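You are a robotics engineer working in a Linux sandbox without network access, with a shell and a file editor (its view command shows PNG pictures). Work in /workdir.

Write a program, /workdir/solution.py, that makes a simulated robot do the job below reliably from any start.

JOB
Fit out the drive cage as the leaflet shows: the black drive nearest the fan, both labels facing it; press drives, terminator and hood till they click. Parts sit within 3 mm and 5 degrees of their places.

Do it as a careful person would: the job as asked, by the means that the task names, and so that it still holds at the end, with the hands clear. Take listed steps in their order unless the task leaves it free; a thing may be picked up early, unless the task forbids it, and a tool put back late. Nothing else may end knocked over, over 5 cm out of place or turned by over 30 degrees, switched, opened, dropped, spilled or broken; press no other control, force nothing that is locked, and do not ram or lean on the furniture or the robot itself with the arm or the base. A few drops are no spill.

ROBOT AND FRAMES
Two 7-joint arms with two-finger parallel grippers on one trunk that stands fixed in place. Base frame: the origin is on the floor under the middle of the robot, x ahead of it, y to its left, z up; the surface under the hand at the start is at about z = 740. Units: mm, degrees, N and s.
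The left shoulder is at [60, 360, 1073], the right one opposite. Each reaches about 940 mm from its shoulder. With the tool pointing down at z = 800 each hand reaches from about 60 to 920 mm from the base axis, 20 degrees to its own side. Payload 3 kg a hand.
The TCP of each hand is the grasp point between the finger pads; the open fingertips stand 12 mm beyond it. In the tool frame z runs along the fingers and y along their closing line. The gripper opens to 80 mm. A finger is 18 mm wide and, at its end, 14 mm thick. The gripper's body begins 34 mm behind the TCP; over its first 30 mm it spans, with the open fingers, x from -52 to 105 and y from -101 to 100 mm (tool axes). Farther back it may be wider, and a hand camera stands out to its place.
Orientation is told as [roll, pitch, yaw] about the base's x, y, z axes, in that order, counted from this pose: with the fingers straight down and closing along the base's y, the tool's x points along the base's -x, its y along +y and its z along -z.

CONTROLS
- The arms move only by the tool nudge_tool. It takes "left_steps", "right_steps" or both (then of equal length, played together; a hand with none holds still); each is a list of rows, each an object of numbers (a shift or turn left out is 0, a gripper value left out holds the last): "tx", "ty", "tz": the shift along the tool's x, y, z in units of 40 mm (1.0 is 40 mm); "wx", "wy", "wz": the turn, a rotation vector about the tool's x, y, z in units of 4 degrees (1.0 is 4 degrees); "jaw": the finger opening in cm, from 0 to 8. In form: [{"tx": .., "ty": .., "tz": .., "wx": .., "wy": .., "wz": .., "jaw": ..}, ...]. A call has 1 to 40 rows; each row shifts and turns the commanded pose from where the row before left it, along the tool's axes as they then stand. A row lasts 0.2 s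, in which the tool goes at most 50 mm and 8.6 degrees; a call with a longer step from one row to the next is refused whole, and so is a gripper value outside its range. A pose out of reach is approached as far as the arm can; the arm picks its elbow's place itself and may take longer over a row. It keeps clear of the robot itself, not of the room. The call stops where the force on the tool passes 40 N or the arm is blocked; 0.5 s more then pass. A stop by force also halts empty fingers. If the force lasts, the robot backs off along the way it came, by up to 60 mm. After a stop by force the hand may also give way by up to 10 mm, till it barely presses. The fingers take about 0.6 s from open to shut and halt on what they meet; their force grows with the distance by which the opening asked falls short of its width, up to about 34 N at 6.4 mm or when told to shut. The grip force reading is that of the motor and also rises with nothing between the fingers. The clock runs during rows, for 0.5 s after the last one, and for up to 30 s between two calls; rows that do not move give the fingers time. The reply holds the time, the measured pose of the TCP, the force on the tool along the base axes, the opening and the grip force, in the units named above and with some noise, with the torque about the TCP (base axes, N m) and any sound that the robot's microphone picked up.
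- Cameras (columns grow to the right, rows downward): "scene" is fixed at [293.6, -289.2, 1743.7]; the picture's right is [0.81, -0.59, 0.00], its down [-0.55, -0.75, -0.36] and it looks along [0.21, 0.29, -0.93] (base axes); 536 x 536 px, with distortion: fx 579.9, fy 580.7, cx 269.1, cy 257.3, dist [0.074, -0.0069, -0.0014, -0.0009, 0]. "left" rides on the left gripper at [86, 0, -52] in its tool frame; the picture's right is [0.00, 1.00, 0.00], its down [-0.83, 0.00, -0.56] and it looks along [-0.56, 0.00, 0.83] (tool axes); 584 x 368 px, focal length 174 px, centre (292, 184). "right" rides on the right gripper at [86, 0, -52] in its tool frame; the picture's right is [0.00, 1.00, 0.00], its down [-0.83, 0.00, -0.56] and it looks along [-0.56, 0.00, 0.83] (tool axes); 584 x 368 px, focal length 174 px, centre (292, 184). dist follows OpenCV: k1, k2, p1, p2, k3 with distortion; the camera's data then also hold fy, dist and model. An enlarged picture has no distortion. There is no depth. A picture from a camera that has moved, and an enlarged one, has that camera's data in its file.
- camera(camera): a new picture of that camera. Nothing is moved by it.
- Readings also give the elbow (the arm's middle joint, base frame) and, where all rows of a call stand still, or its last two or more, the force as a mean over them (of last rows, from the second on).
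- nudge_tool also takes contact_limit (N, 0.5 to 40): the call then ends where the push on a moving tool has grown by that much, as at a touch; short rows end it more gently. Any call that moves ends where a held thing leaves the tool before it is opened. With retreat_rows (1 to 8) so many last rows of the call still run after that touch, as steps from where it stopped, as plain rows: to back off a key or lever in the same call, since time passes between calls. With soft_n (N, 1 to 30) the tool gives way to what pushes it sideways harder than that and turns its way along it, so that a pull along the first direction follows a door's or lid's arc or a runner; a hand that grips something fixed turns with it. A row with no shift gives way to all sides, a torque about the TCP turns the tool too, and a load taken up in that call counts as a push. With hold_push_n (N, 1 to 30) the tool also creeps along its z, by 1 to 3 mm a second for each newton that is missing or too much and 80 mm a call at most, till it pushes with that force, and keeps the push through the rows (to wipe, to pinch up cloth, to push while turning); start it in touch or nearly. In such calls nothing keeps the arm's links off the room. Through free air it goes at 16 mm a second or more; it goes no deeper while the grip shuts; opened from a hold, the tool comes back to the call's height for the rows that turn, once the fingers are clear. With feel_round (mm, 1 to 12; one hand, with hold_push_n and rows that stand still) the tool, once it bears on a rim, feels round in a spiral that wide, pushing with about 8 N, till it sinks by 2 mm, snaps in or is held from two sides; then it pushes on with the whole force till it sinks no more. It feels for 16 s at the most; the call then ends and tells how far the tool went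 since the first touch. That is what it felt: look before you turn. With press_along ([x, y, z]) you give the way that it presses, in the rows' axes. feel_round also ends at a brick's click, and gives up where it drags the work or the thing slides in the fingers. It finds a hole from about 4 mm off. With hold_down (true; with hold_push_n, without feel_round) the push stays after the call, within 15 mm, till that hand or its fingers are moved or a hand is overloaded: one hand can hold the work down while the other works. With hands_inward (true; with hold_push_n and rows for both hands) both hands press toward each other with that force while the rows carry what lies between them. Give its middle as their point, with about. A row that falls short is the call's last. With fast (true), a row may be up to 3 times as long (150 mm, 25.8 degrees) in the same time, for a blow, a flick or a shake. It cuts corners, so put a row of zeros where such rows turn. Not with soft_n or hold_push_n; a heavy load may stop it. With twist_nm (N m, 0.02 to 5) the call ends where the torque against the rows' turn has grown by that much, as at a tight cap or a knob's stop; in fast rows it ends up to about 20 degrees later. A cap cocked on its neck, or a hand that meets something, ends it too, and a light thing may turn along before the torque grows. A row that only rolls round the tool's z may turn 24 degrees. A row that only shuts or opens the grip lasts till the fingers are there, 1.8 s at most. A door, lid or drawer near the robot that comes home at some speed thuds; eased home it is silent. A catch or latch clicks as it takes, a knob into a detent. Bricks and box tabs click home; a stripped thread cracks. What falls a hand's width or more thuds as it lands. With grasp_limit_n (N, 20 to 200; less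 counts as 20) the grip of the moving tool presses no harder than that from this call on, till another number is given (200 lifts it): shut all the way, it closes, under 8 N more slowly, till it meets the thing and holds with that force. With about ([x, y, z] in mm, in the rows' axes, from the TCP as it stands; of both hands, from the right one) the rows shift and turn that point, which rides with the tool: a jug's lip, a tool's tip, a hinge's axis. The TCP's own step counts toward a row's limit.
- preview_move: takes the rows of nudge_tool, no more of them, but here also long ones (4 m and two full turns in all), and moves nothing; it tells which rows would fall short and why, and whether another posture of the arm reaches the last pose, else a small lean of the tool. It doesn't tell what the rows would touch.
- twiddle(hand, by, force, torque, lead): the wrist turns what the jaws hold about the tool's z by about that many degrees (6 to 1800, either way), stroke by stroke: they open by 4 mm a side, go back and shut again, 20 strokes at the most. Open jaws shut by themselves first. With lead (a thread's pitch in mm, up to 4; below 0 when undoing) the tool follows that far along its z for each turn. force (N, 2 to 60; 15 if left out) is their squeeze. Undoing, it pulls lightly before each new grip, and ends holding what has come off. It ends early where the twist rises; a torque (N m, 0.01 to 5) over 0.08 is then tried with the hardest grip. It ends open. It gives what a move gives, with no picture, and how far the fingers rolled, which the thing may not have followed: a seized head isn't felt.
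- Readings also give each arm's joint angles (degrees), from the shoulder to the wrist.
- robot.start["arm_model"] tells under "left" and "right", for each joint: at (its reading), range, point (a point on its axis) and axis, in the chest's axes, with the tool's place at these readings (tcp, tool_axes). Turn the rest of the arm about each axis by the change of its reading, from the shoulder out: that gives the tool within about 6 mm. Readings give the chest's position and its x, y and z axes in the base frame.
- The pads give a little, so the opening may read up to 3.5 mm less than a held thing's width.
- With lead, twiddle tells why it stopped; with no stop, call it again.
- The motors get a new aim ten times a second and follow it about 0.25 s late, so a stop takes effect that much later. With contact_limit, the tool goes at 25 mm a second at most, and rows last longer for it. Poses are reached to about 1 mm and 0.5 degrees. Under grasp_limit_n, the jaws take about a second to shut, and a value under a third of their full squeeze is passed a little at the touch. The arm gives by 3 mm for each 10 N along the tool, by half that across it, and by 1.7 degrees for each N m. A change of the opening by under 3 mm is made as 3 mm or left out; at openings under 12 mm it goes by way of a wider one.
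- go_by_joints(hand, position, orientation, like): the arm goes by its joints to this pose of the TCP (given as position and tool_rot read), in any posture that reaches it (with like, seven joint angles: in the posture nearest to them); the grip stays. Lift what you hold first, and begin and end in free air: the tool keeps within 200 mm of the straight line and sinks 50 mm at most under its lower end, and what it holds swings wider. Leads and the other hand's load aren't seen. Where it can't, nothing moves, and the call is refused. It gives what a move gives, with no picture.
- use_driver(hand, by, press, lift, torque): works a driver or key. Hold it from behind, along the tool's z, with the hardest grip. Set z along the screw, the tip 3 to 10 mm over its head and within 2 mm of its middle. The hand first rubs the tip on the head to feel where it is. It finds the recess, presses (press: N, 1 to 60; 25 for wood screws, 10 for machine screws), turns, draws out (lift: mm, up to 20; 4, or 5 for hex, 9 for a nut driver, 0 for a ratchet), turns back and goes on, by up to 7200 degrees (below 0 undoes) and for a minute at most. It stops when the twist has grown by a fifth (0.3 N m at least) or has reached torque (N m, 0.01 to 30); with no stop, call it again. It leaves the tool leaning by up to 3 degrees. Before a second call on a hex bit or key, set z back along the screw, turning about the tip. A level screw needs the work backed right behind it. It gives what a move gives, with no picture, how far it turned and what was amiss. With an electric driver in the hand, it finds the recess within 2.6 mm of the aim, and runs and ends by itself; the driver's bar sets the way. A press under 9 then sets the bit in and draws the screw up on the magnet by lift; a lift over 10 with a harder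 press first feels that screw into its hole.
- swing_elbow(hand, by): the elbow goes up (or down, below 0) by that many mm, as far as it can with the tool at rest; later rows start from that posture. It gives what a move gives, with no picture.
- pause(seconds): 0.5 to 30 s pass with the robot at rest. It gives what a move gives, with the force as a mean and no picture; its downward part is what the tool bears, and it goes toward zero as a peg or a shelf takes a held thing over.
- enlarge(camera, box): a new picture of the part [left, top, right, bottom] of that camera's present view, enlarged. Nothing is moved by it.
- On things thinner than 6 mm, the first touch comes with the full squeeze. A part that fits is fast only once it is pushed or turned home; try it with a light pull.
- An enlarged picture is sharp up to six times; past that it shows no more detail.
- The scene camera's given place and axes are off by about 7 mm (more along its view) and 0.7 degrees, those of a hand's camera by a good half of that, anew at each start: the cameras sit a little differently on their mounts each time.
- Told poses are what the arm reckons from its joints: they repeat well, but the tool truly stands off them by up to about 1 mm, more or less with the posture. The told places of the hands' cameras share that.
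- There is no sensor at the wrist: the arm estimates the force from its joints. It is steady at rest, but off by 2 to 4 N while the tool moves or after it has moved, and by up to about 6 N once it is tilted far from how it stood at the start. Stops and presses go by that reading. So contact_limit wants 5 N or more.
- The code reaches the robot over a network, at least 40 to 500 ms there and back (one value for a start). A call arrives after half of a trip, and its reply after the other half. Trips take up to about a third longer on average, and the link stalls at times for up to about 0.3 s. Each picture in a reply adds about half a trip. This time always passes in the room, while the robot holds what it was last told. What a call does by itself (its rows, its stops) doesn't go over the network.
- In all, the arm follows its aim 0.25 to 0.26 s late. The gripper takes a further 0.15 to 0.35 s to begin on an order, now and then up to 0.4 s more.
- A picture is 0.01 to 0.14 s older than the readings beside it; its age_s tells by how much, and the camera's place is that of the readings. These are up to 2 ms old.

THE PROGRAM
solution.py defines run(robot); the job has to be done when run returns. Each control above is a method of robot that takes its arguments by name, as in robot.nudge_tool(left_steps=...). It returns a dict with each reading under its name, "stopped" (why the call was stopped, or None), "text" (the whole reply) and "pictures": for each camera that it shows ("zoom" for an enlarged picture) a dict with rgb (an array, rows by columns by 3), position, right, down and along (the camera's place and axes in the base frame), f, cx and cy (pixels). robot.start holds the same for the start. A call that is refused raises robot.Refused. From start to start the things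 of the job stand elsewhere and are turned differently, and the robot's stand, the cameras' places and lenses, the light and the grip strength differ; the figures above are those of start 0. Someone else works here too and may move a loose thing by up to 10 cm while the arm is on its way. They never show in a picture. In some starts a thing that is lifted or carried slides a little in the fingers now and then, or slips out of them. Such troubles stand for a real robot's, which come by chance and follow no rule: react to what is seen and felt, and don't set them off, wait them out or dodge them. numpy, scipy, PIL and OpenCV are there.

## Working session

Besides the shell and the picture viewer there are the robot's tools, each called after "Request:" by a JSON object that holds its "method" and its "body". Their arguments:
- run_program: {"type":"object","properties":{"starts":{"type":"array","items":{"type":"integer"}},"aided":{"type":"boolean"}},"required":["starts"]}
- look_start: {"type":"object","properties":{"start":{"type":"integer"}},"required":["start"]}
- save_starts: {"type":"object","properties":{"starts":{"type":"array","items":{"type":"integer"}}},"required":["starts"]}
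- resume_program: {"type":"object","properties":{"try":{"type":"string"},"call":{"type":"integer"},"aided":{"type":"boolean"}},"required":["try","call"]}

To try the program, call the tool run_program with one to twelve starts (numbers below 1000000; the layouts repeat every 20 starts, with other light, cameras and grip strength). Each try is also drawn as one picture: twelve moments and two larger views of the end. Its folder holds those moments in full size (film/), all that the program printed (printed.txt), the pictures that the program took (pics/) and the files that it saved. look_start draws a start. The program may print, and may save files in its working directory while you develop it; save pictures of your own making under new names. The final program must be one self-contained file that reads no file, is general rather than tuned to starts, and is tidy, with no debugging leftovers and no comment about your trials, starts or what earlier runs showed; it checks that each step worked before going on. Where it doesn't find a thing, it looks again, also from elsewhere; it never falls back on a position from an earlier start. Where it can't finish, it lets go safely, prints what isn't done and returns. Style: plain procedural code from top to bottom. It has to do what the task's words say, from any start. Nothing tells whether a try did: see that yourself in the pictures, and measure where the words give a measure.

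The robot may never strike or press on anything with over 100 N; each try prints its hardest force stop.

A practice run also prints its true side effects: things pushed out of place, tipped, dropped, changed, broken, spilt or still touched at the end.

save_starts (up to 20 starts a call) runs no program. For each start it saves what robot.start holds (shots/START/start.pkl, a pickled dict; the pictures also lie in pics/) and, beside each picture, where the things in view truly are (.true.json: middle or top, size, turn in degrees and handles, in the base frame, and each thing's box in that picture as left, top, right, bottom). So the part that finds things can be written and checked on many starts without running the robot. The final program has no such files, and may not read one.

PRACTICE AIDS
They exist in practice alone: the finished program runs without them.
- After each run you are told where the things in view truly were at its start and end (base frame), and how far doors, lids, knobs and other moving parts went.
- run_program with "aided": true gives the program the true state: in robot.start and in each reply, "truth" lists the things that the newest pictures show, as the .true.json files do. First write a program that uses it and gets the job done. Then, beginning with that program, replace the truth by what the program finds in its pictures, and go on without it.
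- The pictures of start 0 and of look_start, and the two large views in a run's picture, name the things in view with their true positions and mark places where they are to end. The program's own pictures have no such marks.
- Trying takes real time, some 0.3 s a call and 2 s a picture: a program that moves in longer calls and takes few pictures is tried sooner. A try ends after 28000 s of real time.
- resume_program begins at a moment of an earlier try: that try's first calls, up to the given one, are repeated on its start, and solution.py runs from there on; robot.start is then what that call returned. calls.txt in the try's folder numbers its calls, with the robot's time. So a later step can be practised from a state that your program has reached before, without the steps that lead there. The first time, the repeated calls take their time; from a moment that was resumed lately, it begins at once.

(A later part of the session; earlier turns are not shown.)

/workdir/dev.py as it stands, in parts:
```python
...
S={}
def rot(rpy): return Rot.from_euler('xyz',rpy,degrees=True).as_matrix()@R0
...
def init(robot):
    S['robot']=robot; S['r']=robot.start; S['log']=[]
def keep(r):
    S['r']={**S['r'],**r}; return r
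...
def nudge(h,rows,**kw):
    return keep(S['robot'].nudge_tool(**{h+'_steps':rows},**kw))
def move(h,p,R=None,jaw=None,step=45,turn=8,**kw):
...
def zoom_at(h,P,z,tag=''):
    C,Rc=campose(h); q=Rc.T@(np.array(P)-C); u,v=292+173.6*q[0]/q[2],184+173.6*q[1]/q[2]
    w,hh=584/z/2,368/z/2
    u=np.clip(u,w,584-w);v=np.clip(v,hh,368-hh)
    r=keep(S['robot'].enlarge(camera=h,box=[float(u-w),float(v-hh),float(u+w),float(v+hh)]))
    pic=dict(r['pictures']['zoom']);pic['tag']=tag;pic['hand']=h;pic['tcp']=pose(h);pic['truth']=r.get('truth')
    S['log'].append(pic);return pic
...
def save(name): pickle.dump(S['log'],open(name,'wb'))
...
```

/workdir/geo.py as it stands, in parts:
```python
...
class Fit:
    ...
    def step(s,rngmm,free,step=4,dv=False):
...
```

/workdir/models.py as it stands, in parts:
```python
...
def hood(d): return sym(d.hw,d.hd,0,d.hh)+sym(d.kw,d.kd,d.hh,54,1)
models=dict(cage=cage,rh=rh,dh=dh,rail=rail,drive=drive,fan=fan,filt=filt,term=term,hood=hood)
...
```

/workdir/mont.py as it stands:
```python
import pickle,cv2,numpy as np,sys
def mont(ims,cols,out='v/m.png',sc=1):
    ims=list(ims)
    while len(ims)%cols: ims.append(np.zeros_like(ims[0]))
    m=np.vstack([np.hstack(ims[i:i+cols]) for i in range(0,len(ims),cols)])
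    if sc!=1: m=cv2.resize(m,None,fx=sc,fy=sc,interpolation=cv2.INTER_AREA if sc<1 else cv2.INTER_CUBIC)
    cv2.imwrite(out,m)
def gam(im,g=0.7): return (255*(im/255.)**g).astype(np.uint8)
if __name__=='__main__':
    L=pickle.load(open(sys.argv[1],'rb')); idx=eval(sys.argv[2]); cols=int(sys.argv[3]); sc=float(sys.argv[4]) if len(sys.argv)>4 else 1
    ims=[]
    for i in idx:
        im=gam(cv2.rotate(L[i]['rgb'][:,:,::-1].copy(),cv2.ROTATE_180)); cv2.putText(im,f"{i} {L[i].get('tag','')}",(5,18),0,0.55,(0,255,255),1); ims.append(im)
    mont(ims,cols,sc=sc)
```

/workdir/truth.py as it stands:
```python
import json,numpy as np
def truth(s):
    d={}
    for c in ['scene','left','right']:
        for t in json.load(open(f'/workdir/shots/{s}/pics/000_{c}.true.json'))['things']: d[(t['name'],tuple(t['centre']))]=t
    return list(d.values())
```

View /workdir/v/m.png

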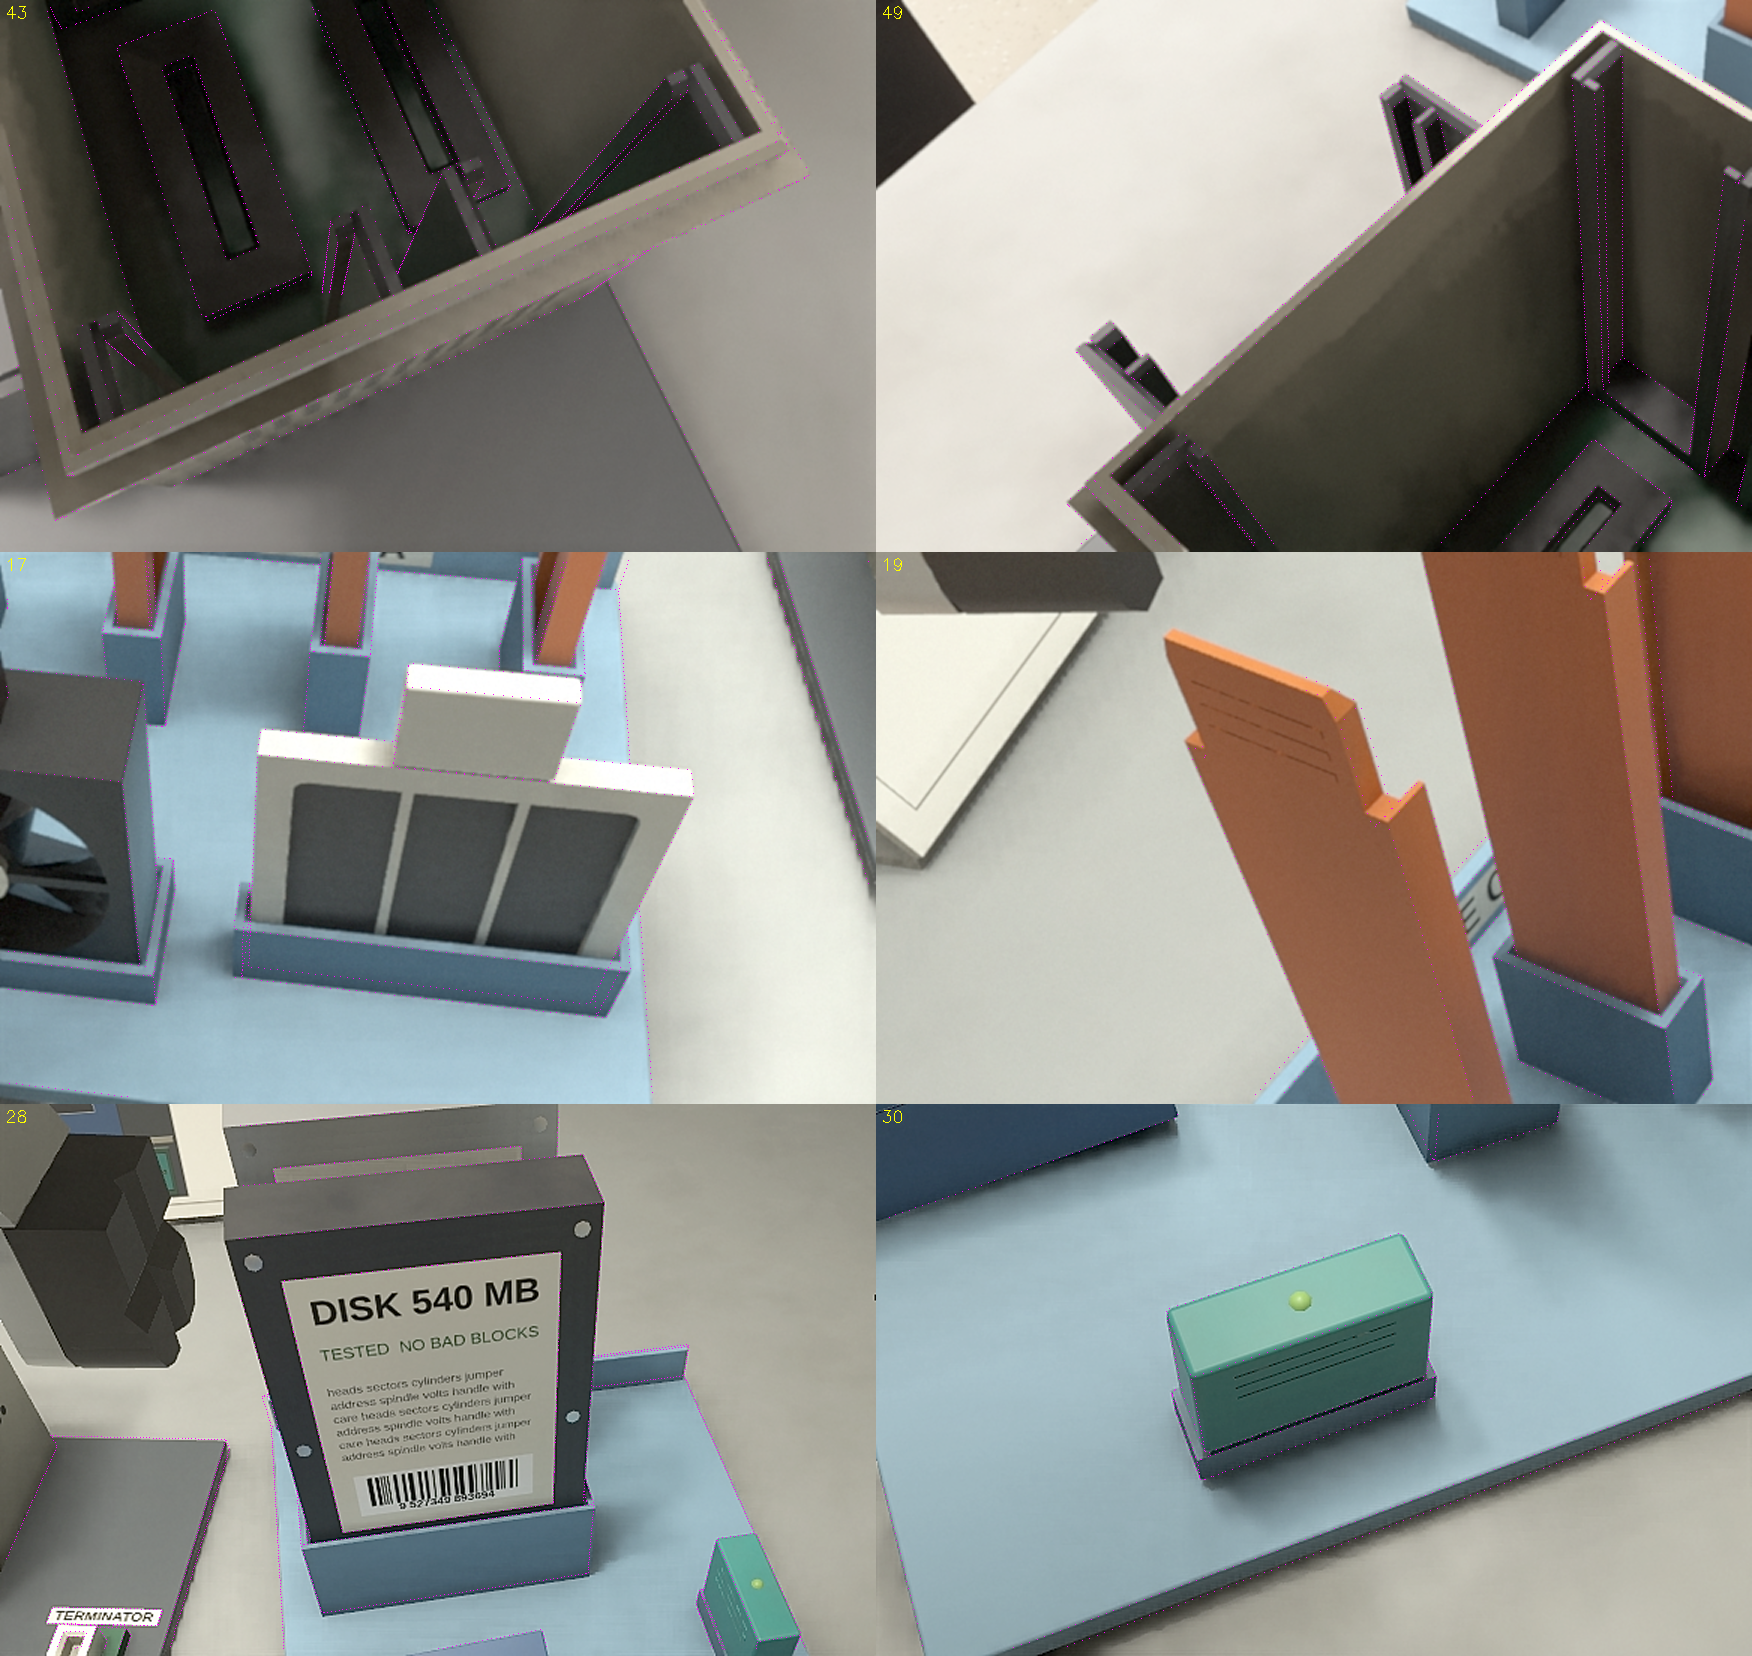

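```bash
cd /workdir
cat > p1_shapes.py <<'E'
"""Fit out the drive cage: rails, silver drive, black drive, fan, filter, terminator, hood.

Every thing is a small set of bevelled blocks. Its pose is found by laying the edges of these blocks on the
edges in the hand cameras' pictures. Poses are 4 x 4 matrices in the base frame; units are mm, degrees and N.
"""
import itertools

import cv2
import numpy as np
from scipy.spatial.transform import Rotation

# ---------------------------------------------------------------------------------------------- poses


def frame(at=(0, 0, 0), angles=(0, 0, 0)):
    pose = np.eye(4)
    pose[:3, :3] = Rotation.from_euler("xyz", angles, degrees=True).as_matrix()
    pose[:3, 3] = at
    return pose


def twist(step):
    """The pose for a shift and a rotation vector."""
    pose = frame(step[:3])
    pose[:3, :3] = Rotation.from_rotvec(step[3:], degrees=True).as_matrix()
    return pose


def untwist(pose):
    return np.r_[pose[:3, 3], Rotation.from_matrix(pose[:3, :3]).as_rotvec(degrees=True)]


def raised(pose, by):
    return frame((0, 0, by)) @ pose


def carry(pose, points):
    return np.asarray(points, float) @ pose[:3, :3].T + pose[:3, 3]


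def unit(vectors):
    return vectors / np.maximum(np.linalg.norm(vectors, axis=-1, keepdims=True), 1e-9)


def wrap(angle):
    return (angle + 180) % 360 - 180


def heading(pose):
    return np.degrees(np.arctan2(pose[1, 0], pose[0, 0]))


inv = np.linalg.inv
DOWN = frame(angles=(0, 180, 0))

# --------------------------------------------------------------------------------------------- shapes

TABLE = 740.0
GREY, SLATE, CREAM, WHITE = (175, 175, 175), (85, 85, 90), (200, 195, 170), (235, 232, 220)
GREEN, STEEL, ORANGE, BLACK = (55, 100, 70), (105, 145, 180), (215, 110, 55), (50, 50, 52)
SILVER, TEAL, NAVY, PAPER = (200, 200, 205), (65, 155, 140), (80, 105, 165), (250, 248, 240)


def block(x, y, z, colour, bevel=(0, 0, 0, 0), rise=0):
    """A box; over its top `rise` mm the sides at x[0], x[1], y[0] and y[1] draw in by `bevel`."""
    inset = [*(bevel[:2] if x[0] < x[1] else bevel[1::-1]), *(bevel[2:] if y[0] < y[1] else bevel[:1:-1])]
    body = [[*sorted(x), *sorted(y), z[0], z[1] - rise, 0, 0, 0, 0, *colour]]
    return body + ([[*sorted(x), *sorted(y), z[1] - rise, z[1], *inset, *colour]] if rise else [])


def slab(size, z, colour, at=(0, 0)):
    return block(at[0] + np.array([-.5, .5]) * size[0], at[1] + np.array([-.5, .5]) * size[1], z, colour)


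def walls(outer, inner, z, colour, at=(0, 0), bevel=0, rise=0):
    (x, y), (a, b), (c, d) = at, np.divide(outer, 2), np.divide(inner, 2)
    blocks = []
    for s in (-1, 1):
        blocks += block((x + s * c, x + s * a), (y - b, y + b), z, colour, (0, bevel, bevel, bevel), rise)
        blocks += block((x - a, x + a), (y + s * d, y + s * b), z, colour, (bevel, bevel, 0, bevel), rise)
    return blocks


def cage_blocks():
    """The origin is on the table under the middle of the drive well; the fan is towards -y."""
    blocks = slab((220, 178), (0, 6), SLATE, (25, -32)) + slab((111.2, 94), (6, 12), GREEN)
    blocks += walls((117.3, 100), (111.2, 93.8), (6, 144.9), CREAM, bevel=1.3, rise=2)
    blocks += walls((124.2, 107), (116, 99), (133.8, 136.8), CREAM)
    for bay in (-25, 25):
        blocks += walls((64.7, 25.7), (47, 8), (12, 19.2), SLATE, (0, bay + 5.2))
        for s, t in itertools.product((-1, 1), (-1, 1)):
            blocks += block((s * 44.5, s * 55.6), (bay + t * 16.9, bay + t * 19.7), (12, 143.9), SLATE,
                            (0, 0, 1.2, 0), 2)
            blocks += block((s * 44.5, s * 47), (bay + t * 14.4, bay + t * 16.9), (12, 143.9), SLATE,
                            (0, 1.2, 0, 0), 2)
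    for s in (-1, 1):
        blocks += block((s * 40.4, s * 43.6), (-50, -93.3), (6, 109.7), SLATE, (1.25, 0, 0, 0), 2)
        for y, bevel in (((-50, -54.6), (0, 1.25)), ((-80.3, -83.5), (1, 1)), ((-90.1, -93.3), (1.25, 0))):
            blocks += block((s * 35.6, s * 40.4), y, (44.7, 109.7), SLATE, (0, 0, *bevel), 2)
    blocks += block((-40.4, 40.4), (-93.3, -50), (39, 44.7), SLATE)
    blocks += slab((26, 61.8), (6, 11.5), GREEN, (108.2, -87))
    blocks += walls((14.7, 48.9), (8, 42.2), (11.5, 21.5), WHITE, (108.2, -87))
    return blocks + slab((70.3, 13.2), (6, 6.3), WHITE, (0, -108)) + slab((44.2, 8.2), (6, 6.3), WHITE, (108.2, -46.9))


def rail_holder_blocks():
    blocks = slab((210, 180), (0, 9.5), STEEL) + block((-102, 102), (85, 89), (9.5, 26.5), STEEL)
    for x in (-78, -26, 26, 78):
        blocks += walls((14.8, 39.8), (10.4, 35.2), (9.5, 43.6), STEEL, (x, 37.7))
    blocks += walls((87, 32), (82.6, 27.4), (9.5, 23.6), STEEL, (-52, -50.3))
    return blocks + walls((87, 13), (82.6, 8.4), (9.5, 31.4), STEEL, (52, -50.3))


def drive_holder_blocks():
    blocks = slab((200, 250), (0, 9.5), STEEL) + block((-97, 97), (120, 124), (9.5, 26.5), STEEL)
    for y in (25, 85):
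        blocks += walls((109, 32.4), (104.6, 28), (9.5, 49.8), STEEL, (-30, y))
    return blocks + walls((16.4, 51), (8, 42), (9.5, 18.7), STEEL, (72.2, -40))


def rail_blocks():
    """The groove opens towards +x."""
    blocks = block((-4, 0), (-13.4, 13.4), (0, 146), ORANGE, (0, 2.2, 1.4, 1.4), 3.6)
    for s in (-1, 1):
        blocks += block((-4, 4), (s * 13.4, s * 16.5), (0, 127.8), ORANGE, (0, 0, 2, 0), 2.3)
    return blocks


def drive_blocks(colour):
    """The label faces -y; the plug hangs below the origin."""
    return (slab((101.6, 26), (0, 147), colour) + block((-39.1, 39.1), (-13.1, -13), (33.8, 134), PAPER)
            + slab((46, 7), (-7, 0), BLACK, (0, 5.2)))


def solid(blocks):
    """The faces of the blocks as planes, and points along the edges that stand out, with their directions."""
    rows = np.array(blocks, float)
    corners = np.array([[(b[i] + k * (1 - 2 * i) * b[6 + i], b[2 + j] + k * (1 - 2 * j) * b[8 + j], b[4 + k])
                         for k, j, i in itertools.product((0, 1), repeat=3)] for b in rows])
    normals = np.zeros((len(rows), 6, 3))
    for side in range(6):
        normals[:, side, side // 2] = 2 * (side % 2) - 1
    normals[:, :4, 2] = rows[:, 6:10] / (rows[:, 5] - rows[:, 4])[:, None]
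    normals = unit(normals)
    shape = dict(normals=normals, offsets=np.einsum("bfc,bkc->bfk", normals, corners).max(2), colours=rows[:, 10:],
                 low=corners.min((0, 1)), high=corners.max((0, 1)))
    points, along = [], []
    for box, (a, bit) in itertools.product(corners, itertools.product(range(8), (1, 2, 4))):
        edge = box[a | bit] - box[a]
        length = np.linalg.norm(edge)
        if length > 1.2:
            count = max(1, int(length / (1.5 + length / 60)))
            points += [box[a] + edge * (i + .5) / count for i in range(count)]
            along += [edge / length] * count
    points, along = np.array(points), np.array(along)
    u = unit(np.cross(along, (.37, .51, .77)))
    buried = sum(distance(shape, points + .03 * (np.cos(a) * u + np.sin(a) * np.cross(along, u))) < 0
                 for a in np.arange(24) * np.pi / 12)
    return dict(shape, points=points[buried < 12], along=along[buried < 12])


def distance(shape, points):
    """About how far the points lie outside the shape."""
    above = shape["normals"].transpose(1, 0, 2) @ points.T - shape["offsets"].T[:, :, None]
    return above.max(0).min(0)


def gripper(opening):
    """The hand with its camera and fingers, in the tool frame."""
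    blocks = (block((-25, 25), (-102, 102), (-105, -35), GREY) + block((-54, -25), (-20, 20), (-80, -45), GREY)
              + block((25, 80), (-6, 6), (-105, -70), GREY) + block((72, 110), (-16, 16), (-88, -49), GREY)
              + slab((100, 100), (-250, -105), GREY) + slab((60, 200), (-148, -105), GREY))
    return solid(blocks + finger_blocks(opening, 0))


def finger_blocks(opening, margin):
    blocks = []
    for s in (-1, 1):
        pad = s * (opening / 2 - margin / 3)
        blocks += block((-9 - margin, 9 + margin), (pad, s * (opening / 2 + 14.5 + margin)), (-10, 12 + margin), BLACK)
        blocks += block((-10.5 - margin, 10.5 + margin), (pad + s * 6, s * (opening / 2 + 29 + margin)), (-36, -8), GREY,
                        (0, 0, 0, 13), 16)
    return blocks


SHAPES = {
    "cage": solid(cage_blocks()),
    "rail holder": solid(rail_holder_blocks()),
    "drive holder": solid(drive_holder_blocks()),
    "leaflet": solid(block((-210, 210), (-96, 96), (0, 265), PAPER, (0, 0, 190, 0), 264)),
    "rail": solid(rail_blocks()),
    "silver drive": solid(drive_blocks(SILVER)),
    "black drive": solid(drive_blocks(BLACK)),
    "fan": solid(slab((80, 25), (0, 80), BLACK) + slab((29.4, 11.7), (80, 102), BLACK)),
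    "filter": solid(slab((80, 6), (0, 80), WHITE) + slab((29.6, 5.7), (80, 102), WHITE)),
    "terminator": solid(slab((15.5, 47.4), (0, 30), TEAL) + slab((6, 40), (-7.5, 0), BLACK)),
    "hood": solid(walls((124, 106.8), (118, 100.8), (0, 32), NAVY) + slab((124, 106.8), (32, 34.5), NAVY)
                  + slab((56.7, 11.7), (34.5, 54), BLACK)),
}


def kind(name):
    return name.rstrip(" 1234")


def shape_of(name):
    return SHAPES[kind(name)]


def outline(name, pose):
    """The corners of the box round a thing."""
    return carry(pose, list(itertools.product(*zip(shape_of(name)["low"], shape_of(name)["high"]))))

E
cat > solution.py <<'E'
import sys; sys.path.insert(0,'/workdir')
from dev import *
def run(robot):
    init(robot)
    for h,s in (('left',1),('right',-1)):
        p=pose(h)[0];move(h,[p[0],p[1],1150]);move(h,[380,s*500,1150],rot([0,0,s*25]))
    for h,s in (('left',1),('right',-1)):
        for P,T in (([580,s*250,1160],[610,s*280,760]),([600,s*20,1160],[660,-30,760])):
            move(h,P,rot([0,0,0]));nudge(h,[{'tx':0.}])
            r=keep(robot.camera(camera=h));pic=dict(r['pictures'][h]);pic.update(tag='wide',hand=h,tcp=pose(h),truth=r['truth']);S['log'].append(pic)
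            zoom_at(h,T,2,'over')
        move(h,[380,s*500,1150],rot([0,0,s*25]))
    print(S['r']['left_joint angles'],S['r']['right_joint angles'])
    save('views.pkl')
E
python3 -c "
import time;t=time.time();exec(open('p1_shapes.py').read());print(time.time()-t,{k:(len(v['points']),len(v['offsets'])) for k,v in SHAPES.items()})"
```

```text
0.6876976490020752 {'cage': (3978, 78), 'rail holder': (1870, 26), 'drive holder': (1304, 14), 'leaflet': (556, 2), 'rail': (362, 6), 'silver drive': (504, 3), 'black drive': (504, 3), 'fan': (360, 2), 'filter': (314, 2), 'terminator': (230, 2), 'hood': (618, 6)}
```

Request:
{"method": "run_program", "body": {"starts": [2,3,5,7,10,12,14,15], "aided": true}}

```text
start 2: the program ran to its end; ended at 33 s after 22 calls; force stops 0; side effects: none; picture: runs/007_start2/film.png
truly, at the start (base frame, mm): drive cage middle [693.0, -99.0, 812.0], turned -84.0 degrees; guide rail middle [708.0, 218.0, 823.0], turned 90.0 degrees; guide rail middle [708.0, 166.0, 823.0], turned 90.0 degrees; guide rail middle [708.0, 114.0, 823.0], turned -90.0 degrees; guide rail middle [708.0, 62.0, 823.0], turned -90.0 degrees; fan cassette middle [620.0, 192.0, 801.0], turned -90.0 degrees; dust filter middle [620.0, 88.0, 801.0], turned -90.0 degrees; silver disk drive middle [740.0, -354.0, 828.0], turned -97.0 degrees; black disk drive middle [681.0, -346.0, 828.0], turned -97.0 degrees; terminator middle [605.0, -440.0, 771.0], turned -97.0 degrees; cage hood middle [536.0, -333.0, 777.0], turned 72.0 degrees; rail holder middle [670.0, 140.0, 762.0], turned -90.0 degrees; drive holder middle [653.0, -373.0, 765.0], turned -97.0 degrees
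truly, at the end (base frame, mm): drive cage middle [693.0, -99.0, 812.0], turned -84.0 degrees; guide rail middle [708.0, 218.0, 823.0], turned 90.0 degrees; guide rail middle [708.0, 166.0, 823.0], turned 90.0 degrees; guide rail middle [708.0, 114.0, 823.0], turned -90.0 degrees; guide rail middle [708.0, 62.0, 823.0], turned -90.0 degrees; fan cassette middle [620.0, 192.0, 801.0], turned -90.0 degrees; dust filter middle [620.0, 88.0, 801.0], turned -90.0 degrees; silver disk drive middle [740.0, -354.0, 828.0], turned -97.0 degrees; black disk drive middle [681.0, -346.0, 828.0], turned -97.0 degrees; terminator middle [605.0, -440.0, 771.0], turned -97.0 degrees; cage hood middle [536.0, -333.0, 777.0], turned 72.0 degrees
[-0.5, -40.6, -18.2, 142.4, -12.3, 77.0, 13.3] [-9.2, -39.1, -11.6, 142.2, -7.5, 76.4, 8.3]

start 3: the program ran to its end; ended at 25 s after 22 calls; force stops 0; side effects: none; picture: runs/007_start3/film.png
truly, at the start (base frame, mm): drive cage middle [727.0, 29.0, 812.0], turned 74.0 degrees; guide rail middle [708.0, 368.0, 823.0], turned 90.0 degrees; guide rail middle [708.0, 316.0, 823.0], turned 90.0 degrees; guide rail middle [708.0, 264.0, 823.0], turned -90.0 degrees; guide rail middle [708.0, 212.0, 823.0], turned -90.0 degrees; fan cassette middle [620.0, 342.0, 801.0], turned -90.0 degrees; dust filter middle [620.0, 238.0, 801.0], turned -90.0 degrees; silver disk drive middle [774.0, -200.0, 828.0], turned -85.0 degrees; black disk drive middle [714.0, -206.0, 828.0], turned -85.0 degrees; terminator middle [660.0, -314.0, 771.0], turned -85.0 degrees; cage hood middle [625.0, -214.0, 777.0], turned -85.0 degrees; drive holder middle [693.0, -238.0, 765.0], turned -85.0 degrees
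truly, at the end (base frame, mm): drive cage middle [727.0, 29.0, 812.0], turned 74.0 degrees; guide rail middle [708.0, 368.0, 823.0], turned 90.0 degrees; guide rail middle [708.0, 316.0, 823.0], turned 90.0 degrees; guide rail middle [708.0, 264.0, 823.0], turned -90.0 degrees; guide rail middle [708.0, 212.0, 823.0], turned -90.0 degrees; fan cassette middle [620.0, 342.0, 801.0], turned -90.0 degrees; dust filter middle [620.0, 238.0, 801.0], turned -90.0 degrees; silver disk drive middle [774.0, -200.0, 828.0], turned -85.0 degrees; black disk drive middle [714.0, -206.0, 828.0], turned -85.0 degrees; terminator middle [660.0, -314.0, 771.0], turned -85.0 degrees; cage hood middle [625.0, -214.0, 777.0], turned -85.0 degrees
[-40.3, -39.9, 13.2, 142.9, 8.8, 76.4, -6.9] [-2.7, -40.1, -16.6, 142.1, -10.8, 77.0, 11.8]

start 5: the program ran to its end; ended at 36 s after 22 calls; force stops 0; side effects: none; picture: runs/007_start5/film.png
truly, at the start (base frame, mm): drive cage middle [759.0, -144.0, 812.0], turned -12.0 degrees; guide rail middle [753.0, 218.0, 823.0], turned 88.0 degrees; guide rail middle [751.0, 166.0, 823.0], turned 88.0 degrees; guide rail middle [749.0, 114.0, 823.0], turned -92.0 degrees; guide rail middle [747.0, 62.0, 823.0], turned -92.0 degrees; fan cassette middle [664.0, 196.0, 801.0], turned -92.0 degrees; dust filter middle [660.0, 92.0, 801.0], turned -92.0 degrees; silver disk drive middle [806.0, -376.0, 828.0], turned -86.0 degrees; black disk drive middle [747.0, -380.0, 828.0], turned -86.0 degrees; terminator middle [690.0, -487.0, 771.0], turned -86.0 degrees; cage hood middle [629.0, -379.0, 777.0], turned 105.0 degrees; rail holder middle [712.0, 142.0, 762.0], turned -92.0 degrees; drive holder middle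 [725.0, -412.0, 765.0], turned -86.0 degrees
truly, at the end (base frame, mm): drive cage middle [759.0, -144.0, 812.0], turned -12.0 degrees; guide rail middle [753.0, 218.0, 823.0], turned 88.0 degrees; guide rail middle [751.0, 166.0, 823.0], turned 88.0 degrees; guide rail middle [749.0, 114.0, 823.0], turned -92.0 degrees; guide rail middle [747.0, 62.0, 823.0], turned -92.0 degrees; fan cassette middle [664.0, 196.0, 801.0], turned -92.0 degrees; dust filter middle [660.0, 92.0, 801.0], turned -92.0 degrees; silver disk drive middle [806.0, -376.0, 828.0], turned -86.0 degrees; black disk drive middle [747.0, -380.0, 828.0], turned -86.0 degrees; terminator middle [690.0, -487.0, 771.0], turned -86.0 degrees; cage hood middle [629.0, -379.0, 777.0], turned 105.0 degrees
[-4.3, -40.3, -15.4, 142.8, -9.9, 76.8, 11.2] [-10.0, -38.8, -10.9, 142.3, -6.8, 76.1, 7.9]

start 7: the program ran to its end; ended at 29 s after 22 calls; force stops 0; side effects: none; picture: runs/007_start7/film.png
truly, at the start (base frame, mm): drive cage middle [580.0, -42.0, 812.0], turned -99.0 degrees; guide rail middle [608.0, 318.0, 823.0], turned 90.0 degrees; guide rail middle [608.0, 266.0, 823.0], turned 90.0 degrees; guide rail middle [608.0, 214.0, 823.0], turned -90.0 degrees; guide rail middle [608.0, 162.0, 823.0], turned -90.0 degrees; fan cassette middle [481.0, 262.0, 801.0], turned 102.0 degrees; dust filter middle [520.0, 188.0, 801.0], turned -90.0 degrees; silver disk drive middle [663.0, -272.0, 828.0], turned -85.0 degrees; black disk drive middle [604.0, -277.0, 828.0], turned -85.0 degrees; terminator middle [549.0, -384.0, 771.0], turned -85.0 degrees; cage hood middle [458.0, -262.0, 775.0], turned 175.0 degrees; drive holder middle [582.0, -309.0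, 765.0], turned -85.0 degrees; rail holder middle [570.0, 240.0, 762.0], turned -90.0 degrees; drive cage leaflet middle [920.0, -82.0, 873.0], turned -93.0 degrees
truly, at the end (base frame, mm): drive cage middle [580.0, -42.0, 812.0], turned -99.0 degrees; guide rail middle [608.0, 318.0, 823.0], turned 90.0 degrees; guide rail middle [608.0, 266.0, 823.0], turned 90.0 degrees; guide rail middle [608.0, 214.0, 823.0], turned -90.0 degrees; guide rail middle [608.0, 162.0, 823.0], turned -90.0 degrees; fan cassette middle [481.0, 262.0, 801.0], turned 102.0 degrees; dust filter middle [520.0, 188.0, 801.0], turned -90.0 degrees; silver disk drive middle [663.0, -272.0, 828.0], turned -85.0 degrees; black disk drive middle [604.0, -277.0, 828.0], turned -85.0 degrees; terminator middle [549.0, -384.0, 771.0], turned -85.0 degrees; cage hood middle [458.0, -262.0, 775.0], turned 175.0 degrees
[-6.3, -39.7, -13.8, 142.6, -8.9, 76.5, 10.2] [-7.5, -39.6, -12.7, 142.6, -8.3, 76.1, 9.5]

start 10: the program ran to its end; ended at 31 s after 22 calls; force stops 0; side effects: none; picture: runs/007_start10/film.png
truly, at the start (base frame, mm): drive cage middle [621.0, 80.0, 812.0], turned -101.0 degrees; guide rail middle [630.0, 420.0, 823.0], turned 97.0 degrees; guide rail middle [636.0, 369.0, 823.0], turned 97.0 degrees; guide rail middle [642.0, 317.0, 823.0], turned -83.0 degrees; guide rail middle [648.0, 265.0, 823.0], turned -83.0 degrees; fan cassette middle [545.0, 384.0, 801.0], turned -83.0 degrees; dust filter middle [557.0, 281.0, 801.0], turned -83.0 degrees; silver disk drive middle [718.0, -146.0, 828.0], turned -85.0 degrees; black disk drive middle [658.0, -151.0, 828.0], turned -85.0 degrees; terminator middle [603.0, -258.0, 771.0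], turned -85.0 degrees; cage hood middle [528.0, -116.0, 775.0], turned -175.0 degrees; rail holder middle [601.0, 339.0, 762.0], turned -83.0 degrees; drive holder middle [636.0, -183.0, 765.0], turned -85.0 degrees
truly, at the end (base frame, mm): drive cage middle [621.0, 80.0, 812.0], turned -101.0 degrees; guide rail middle [630.0, 420.0, 823.0], turned 97.0 degrees; guide rail middle [636.0, 369.0, 823.0], turned 97.0 degrees; guide rail middle [642.0, 317.0, 823.0], turned -83.0 degrees; guide rail middle [648.0, 265.0, 823.0], turned -83.0 degrees; fan cassette middle [545.0, 384.0, 801.0], turned -83.0 degrees; dust filter middle [557.0, 281.0, 801.0], turned -83.0 degrees; silver disk drive middle [718.0, -146.0, 828.0], turned -85.0 degrees; black disk drive middle [658.0, -151.0, 828.0], turned -85.0 degrees; terminator middle [603.0, -258.0, 771.0], turned -85.0 degrees; cage hood middle [528.0, -116.0, 775.0], turned -175.0 degrees
[-8.2, -39.7, -12.0, 142.8, -7.9, 76.4, 9.4] [1.9, -41.4, -19.3, 142.6, -13.6, 77.6, 14.8]

start 12: the program ran to its end; ended at 26 s after 22 calls; force stops 0; side effects: none; picture: runs/007_start12/film.png
truly, at the start (base frame, mm): drive cage middle [712.0, -90.0, 812.0], turned 119.0 degrees; guide rail middle [718.0, 266.0, 823.0], turned 88.0 degrees; guide rail middle [716.0, 214.0, 823.0], turned 88.0 degrees; guide rail middle [714.0, 162.0, 823.0], turned -92.0 degrees; guide rail middle [712.0, 110.0, 823.0], turned -92.0 degrees; fan cassette middle [629.0, 243.0, 801.0], turned -92.0 degrees; dust filter middle [625.0, 139.0, 801.0], turned -92.0 degrees; silver disk drive middle [743.0, -316.0, 828.0], turned -87.0 degrees; black disk drive middle [683.0, -318.0, 828.0], turned -87.0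 degrees; terminator middle [624.0, -423.0, 771.0], turned -87.0 degrees; cage hood middle [559.0, -319.0, 777.0], turned 161.0 degrees; drive holder middle [660.0, -350.0, 765.0], turned -87.0 degrees
truly, at the end (base frame, mm): drive cage middle [712.0, -90.0, 812.0], turned 119.0 degrees; guide rail middle [718.0, 266.0, 823.0], turned 88.0 degrees; guide rail middle [716.0, 214.0, 823.0], turned 88.0 degrees; guide rail middle [714.0, 162.0, 823.0], turned -92.0 degrees; guide rail middle [712.0, 110.0, 823.0], turned -92.0 degrees; fan cassette middle [629.0, 243.0, 801.0], turned -92.0 degrees; dust filter middle [625.0, 139.0, 801.0], turned -92.0 degrees; silver disk drive middle [743.0, -316.0, 828.0], turned -87.0 degrees; black disk drive middle [683.0, -318.0, 828.0], turned -87.0 degrees; terminator middle [624.0, -423.0, 771.0], turned -87.0 degrees; cage hood middle [559.0, -319.0, 777.0], turned 161.0 degrees
[-34.5, -38.9, 8.7, 142.8, 5.7, 75.8, -4.1] [-8.2, -39.2, -12.2, 142.5, -7.7, 76.1, 8.9]

start 14: the program ran to its end; ended at 26 s after 22 calls; force stops 0; side effects: none; picture: runs/007_start14/film.png
truly, at the start (base frame, mm): drive cage middle [579.0, -59.0, 812.0], turned 164.0 degrees; guide rail middle [587.0, 270.0, 823.0], turned 88.0 degrees; guide rail middle [586.0, 218.0, 823.0], turned 88.0 degrees; guide rail middle [584.0, 166.0, 823.0], turned -92.0 degrees; guide rail middle [583.0, 114.0, 823.0], turned -92.0 degrees; fan cassette middle [499.0, 246.0, 801.0], turned -92.0 degrees; dust filter middle [496.0, 142.0, 801.0], turned -92.0 degrees; silver disk drive middle [650.0, -324.0, 828.0], turned -88.0 degrees; black disk drive middle [591.0, -326.0, 828.0], turned -88.0 degrees; terminator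 middle [530.0, -430.0, 771.0], turned -88.0 degrees; cage hood middle [445.0, -301.0, 774.0], turned 53.0 degrees; drive holder middle [568.0, -357.0, 765.0], turned -88.0 degrees; rail holder middle [547.0, 193.0, 762.0], turned -92.0 degrees
truly, at the end (base frame, mm): drive cage middle [579.0, -59.0, 812.0], turned 164.0 degrees; guide rail middle [587.0, 270.0, 823.0], turned 88.0 degrees; guide rail middle [586.0, 218.0, 823.0], turned 88.0 degrees; guide rail middle [584.0, 166.0, 823.0], turned -92.0 degrees; guide rail middle [583.0, 114.0, 823.0], turned -92.0 degrees; fan cassette middle [499.0, 246.0, 801.0], turned -92.0 degrees; dust filter middle [496.0, 142.0, 801.0], turned -92.0 degrees; silver disk drive middle [650.0, -324.0, 828.0], turned -88.0 degrees; black disk drive middle [591.0, -326.0, 828.0], turned -88.0 degrees; terminator middle [530.0, -430.0, 771.0], turned -88.0 degrees; cage hood middle [445.0, -301.0, 774.0], turned 53.0 degrees
[-4.0, -40.0, -15.6, 142.6, -10.2, 76.8, 11.3] [-6.2, -39.1, -13.9, 142.2, -8.6, 76.5, 9.9]

start 15: the program ran to its end; ended at 26 s after 22 calls; force stops 0; side effects: none; picture: runs/007_start15/film.png
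truly, at the start (base frame, mm): drive cage middle [590.0, 28.0, 812.0], turned -19.0 degrees; guide rail middle [617.0, 359.0, 823.0], turned 70.0 degrees; guide rail middle [599.0, 311.0, 823.0], turned 70.0 degrees; guide rail middle [581.0, 262.0, 823.0], turned -110.0 degrees; guide rail middle [563.0, 213.0, 823.0], turned -110.0 degrees; fan cassette middle [563.0, 369.0, 801.0], turned 78.0 degrees; dust filter middle [490.0, 268.0, 801.0], turned -110.0 degrees; silver disk drive middle [660.0, -206.0, 828.0], turned -83.0 degrees; black disk drive middle [600.0, -213.0, 828.0], turned -83.0 degrees; terminator middle [548.0, -321.0, 771.0], turned -83.0 degrees; cage hood middle [511.0, -223.0, 777.0], turned -83.0 degrees; drive holder middle [580.0, -245.0, 765.0], turned -83.0 degrees; rail holder middle [555.0, 299.0, 762.0], turned -110.0 degrees
truly, at the end (base frame, mm): drive cage middle [590.0, 28.0, 812.0], turned -19.0 degrees; guide rail middle [617.0, 359.0, 823.0], turned 70.0 degrees; guide rail middle [599.0, 311.0, 823.0], turned 70.0 degrees; guide rail middle [581.0, 262.0, 823.0], turned -110.0 degrees; guide rail middle [563.0, 213.0, 823.0], turned -110.0 degrees; fan cassette middle [563.0, 369.0, 801.0], turned 78.0 degrees; dust filter middle [490.0, 268.0, 801.0], turned -110.0 degrees; silver disk drive middle [660.0, -206.0, 828.0], turned -83.0 degrees; black disk drive middle [600.0, -213.0, 828.0], turned -83.0 degrees; terminator middle [548.0, -321.0, 771.0], turned -83.0 degrees; cage hood middle [511.0, -223.0, 777.0], turned -83.0 degrees
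[-9.0, -38.9, -11.4, 142.0, -7.8, 76.3, 8.9] [1.5, -41.2, -19.9, 142.2, -13.1, 77.6, 13.8]
```

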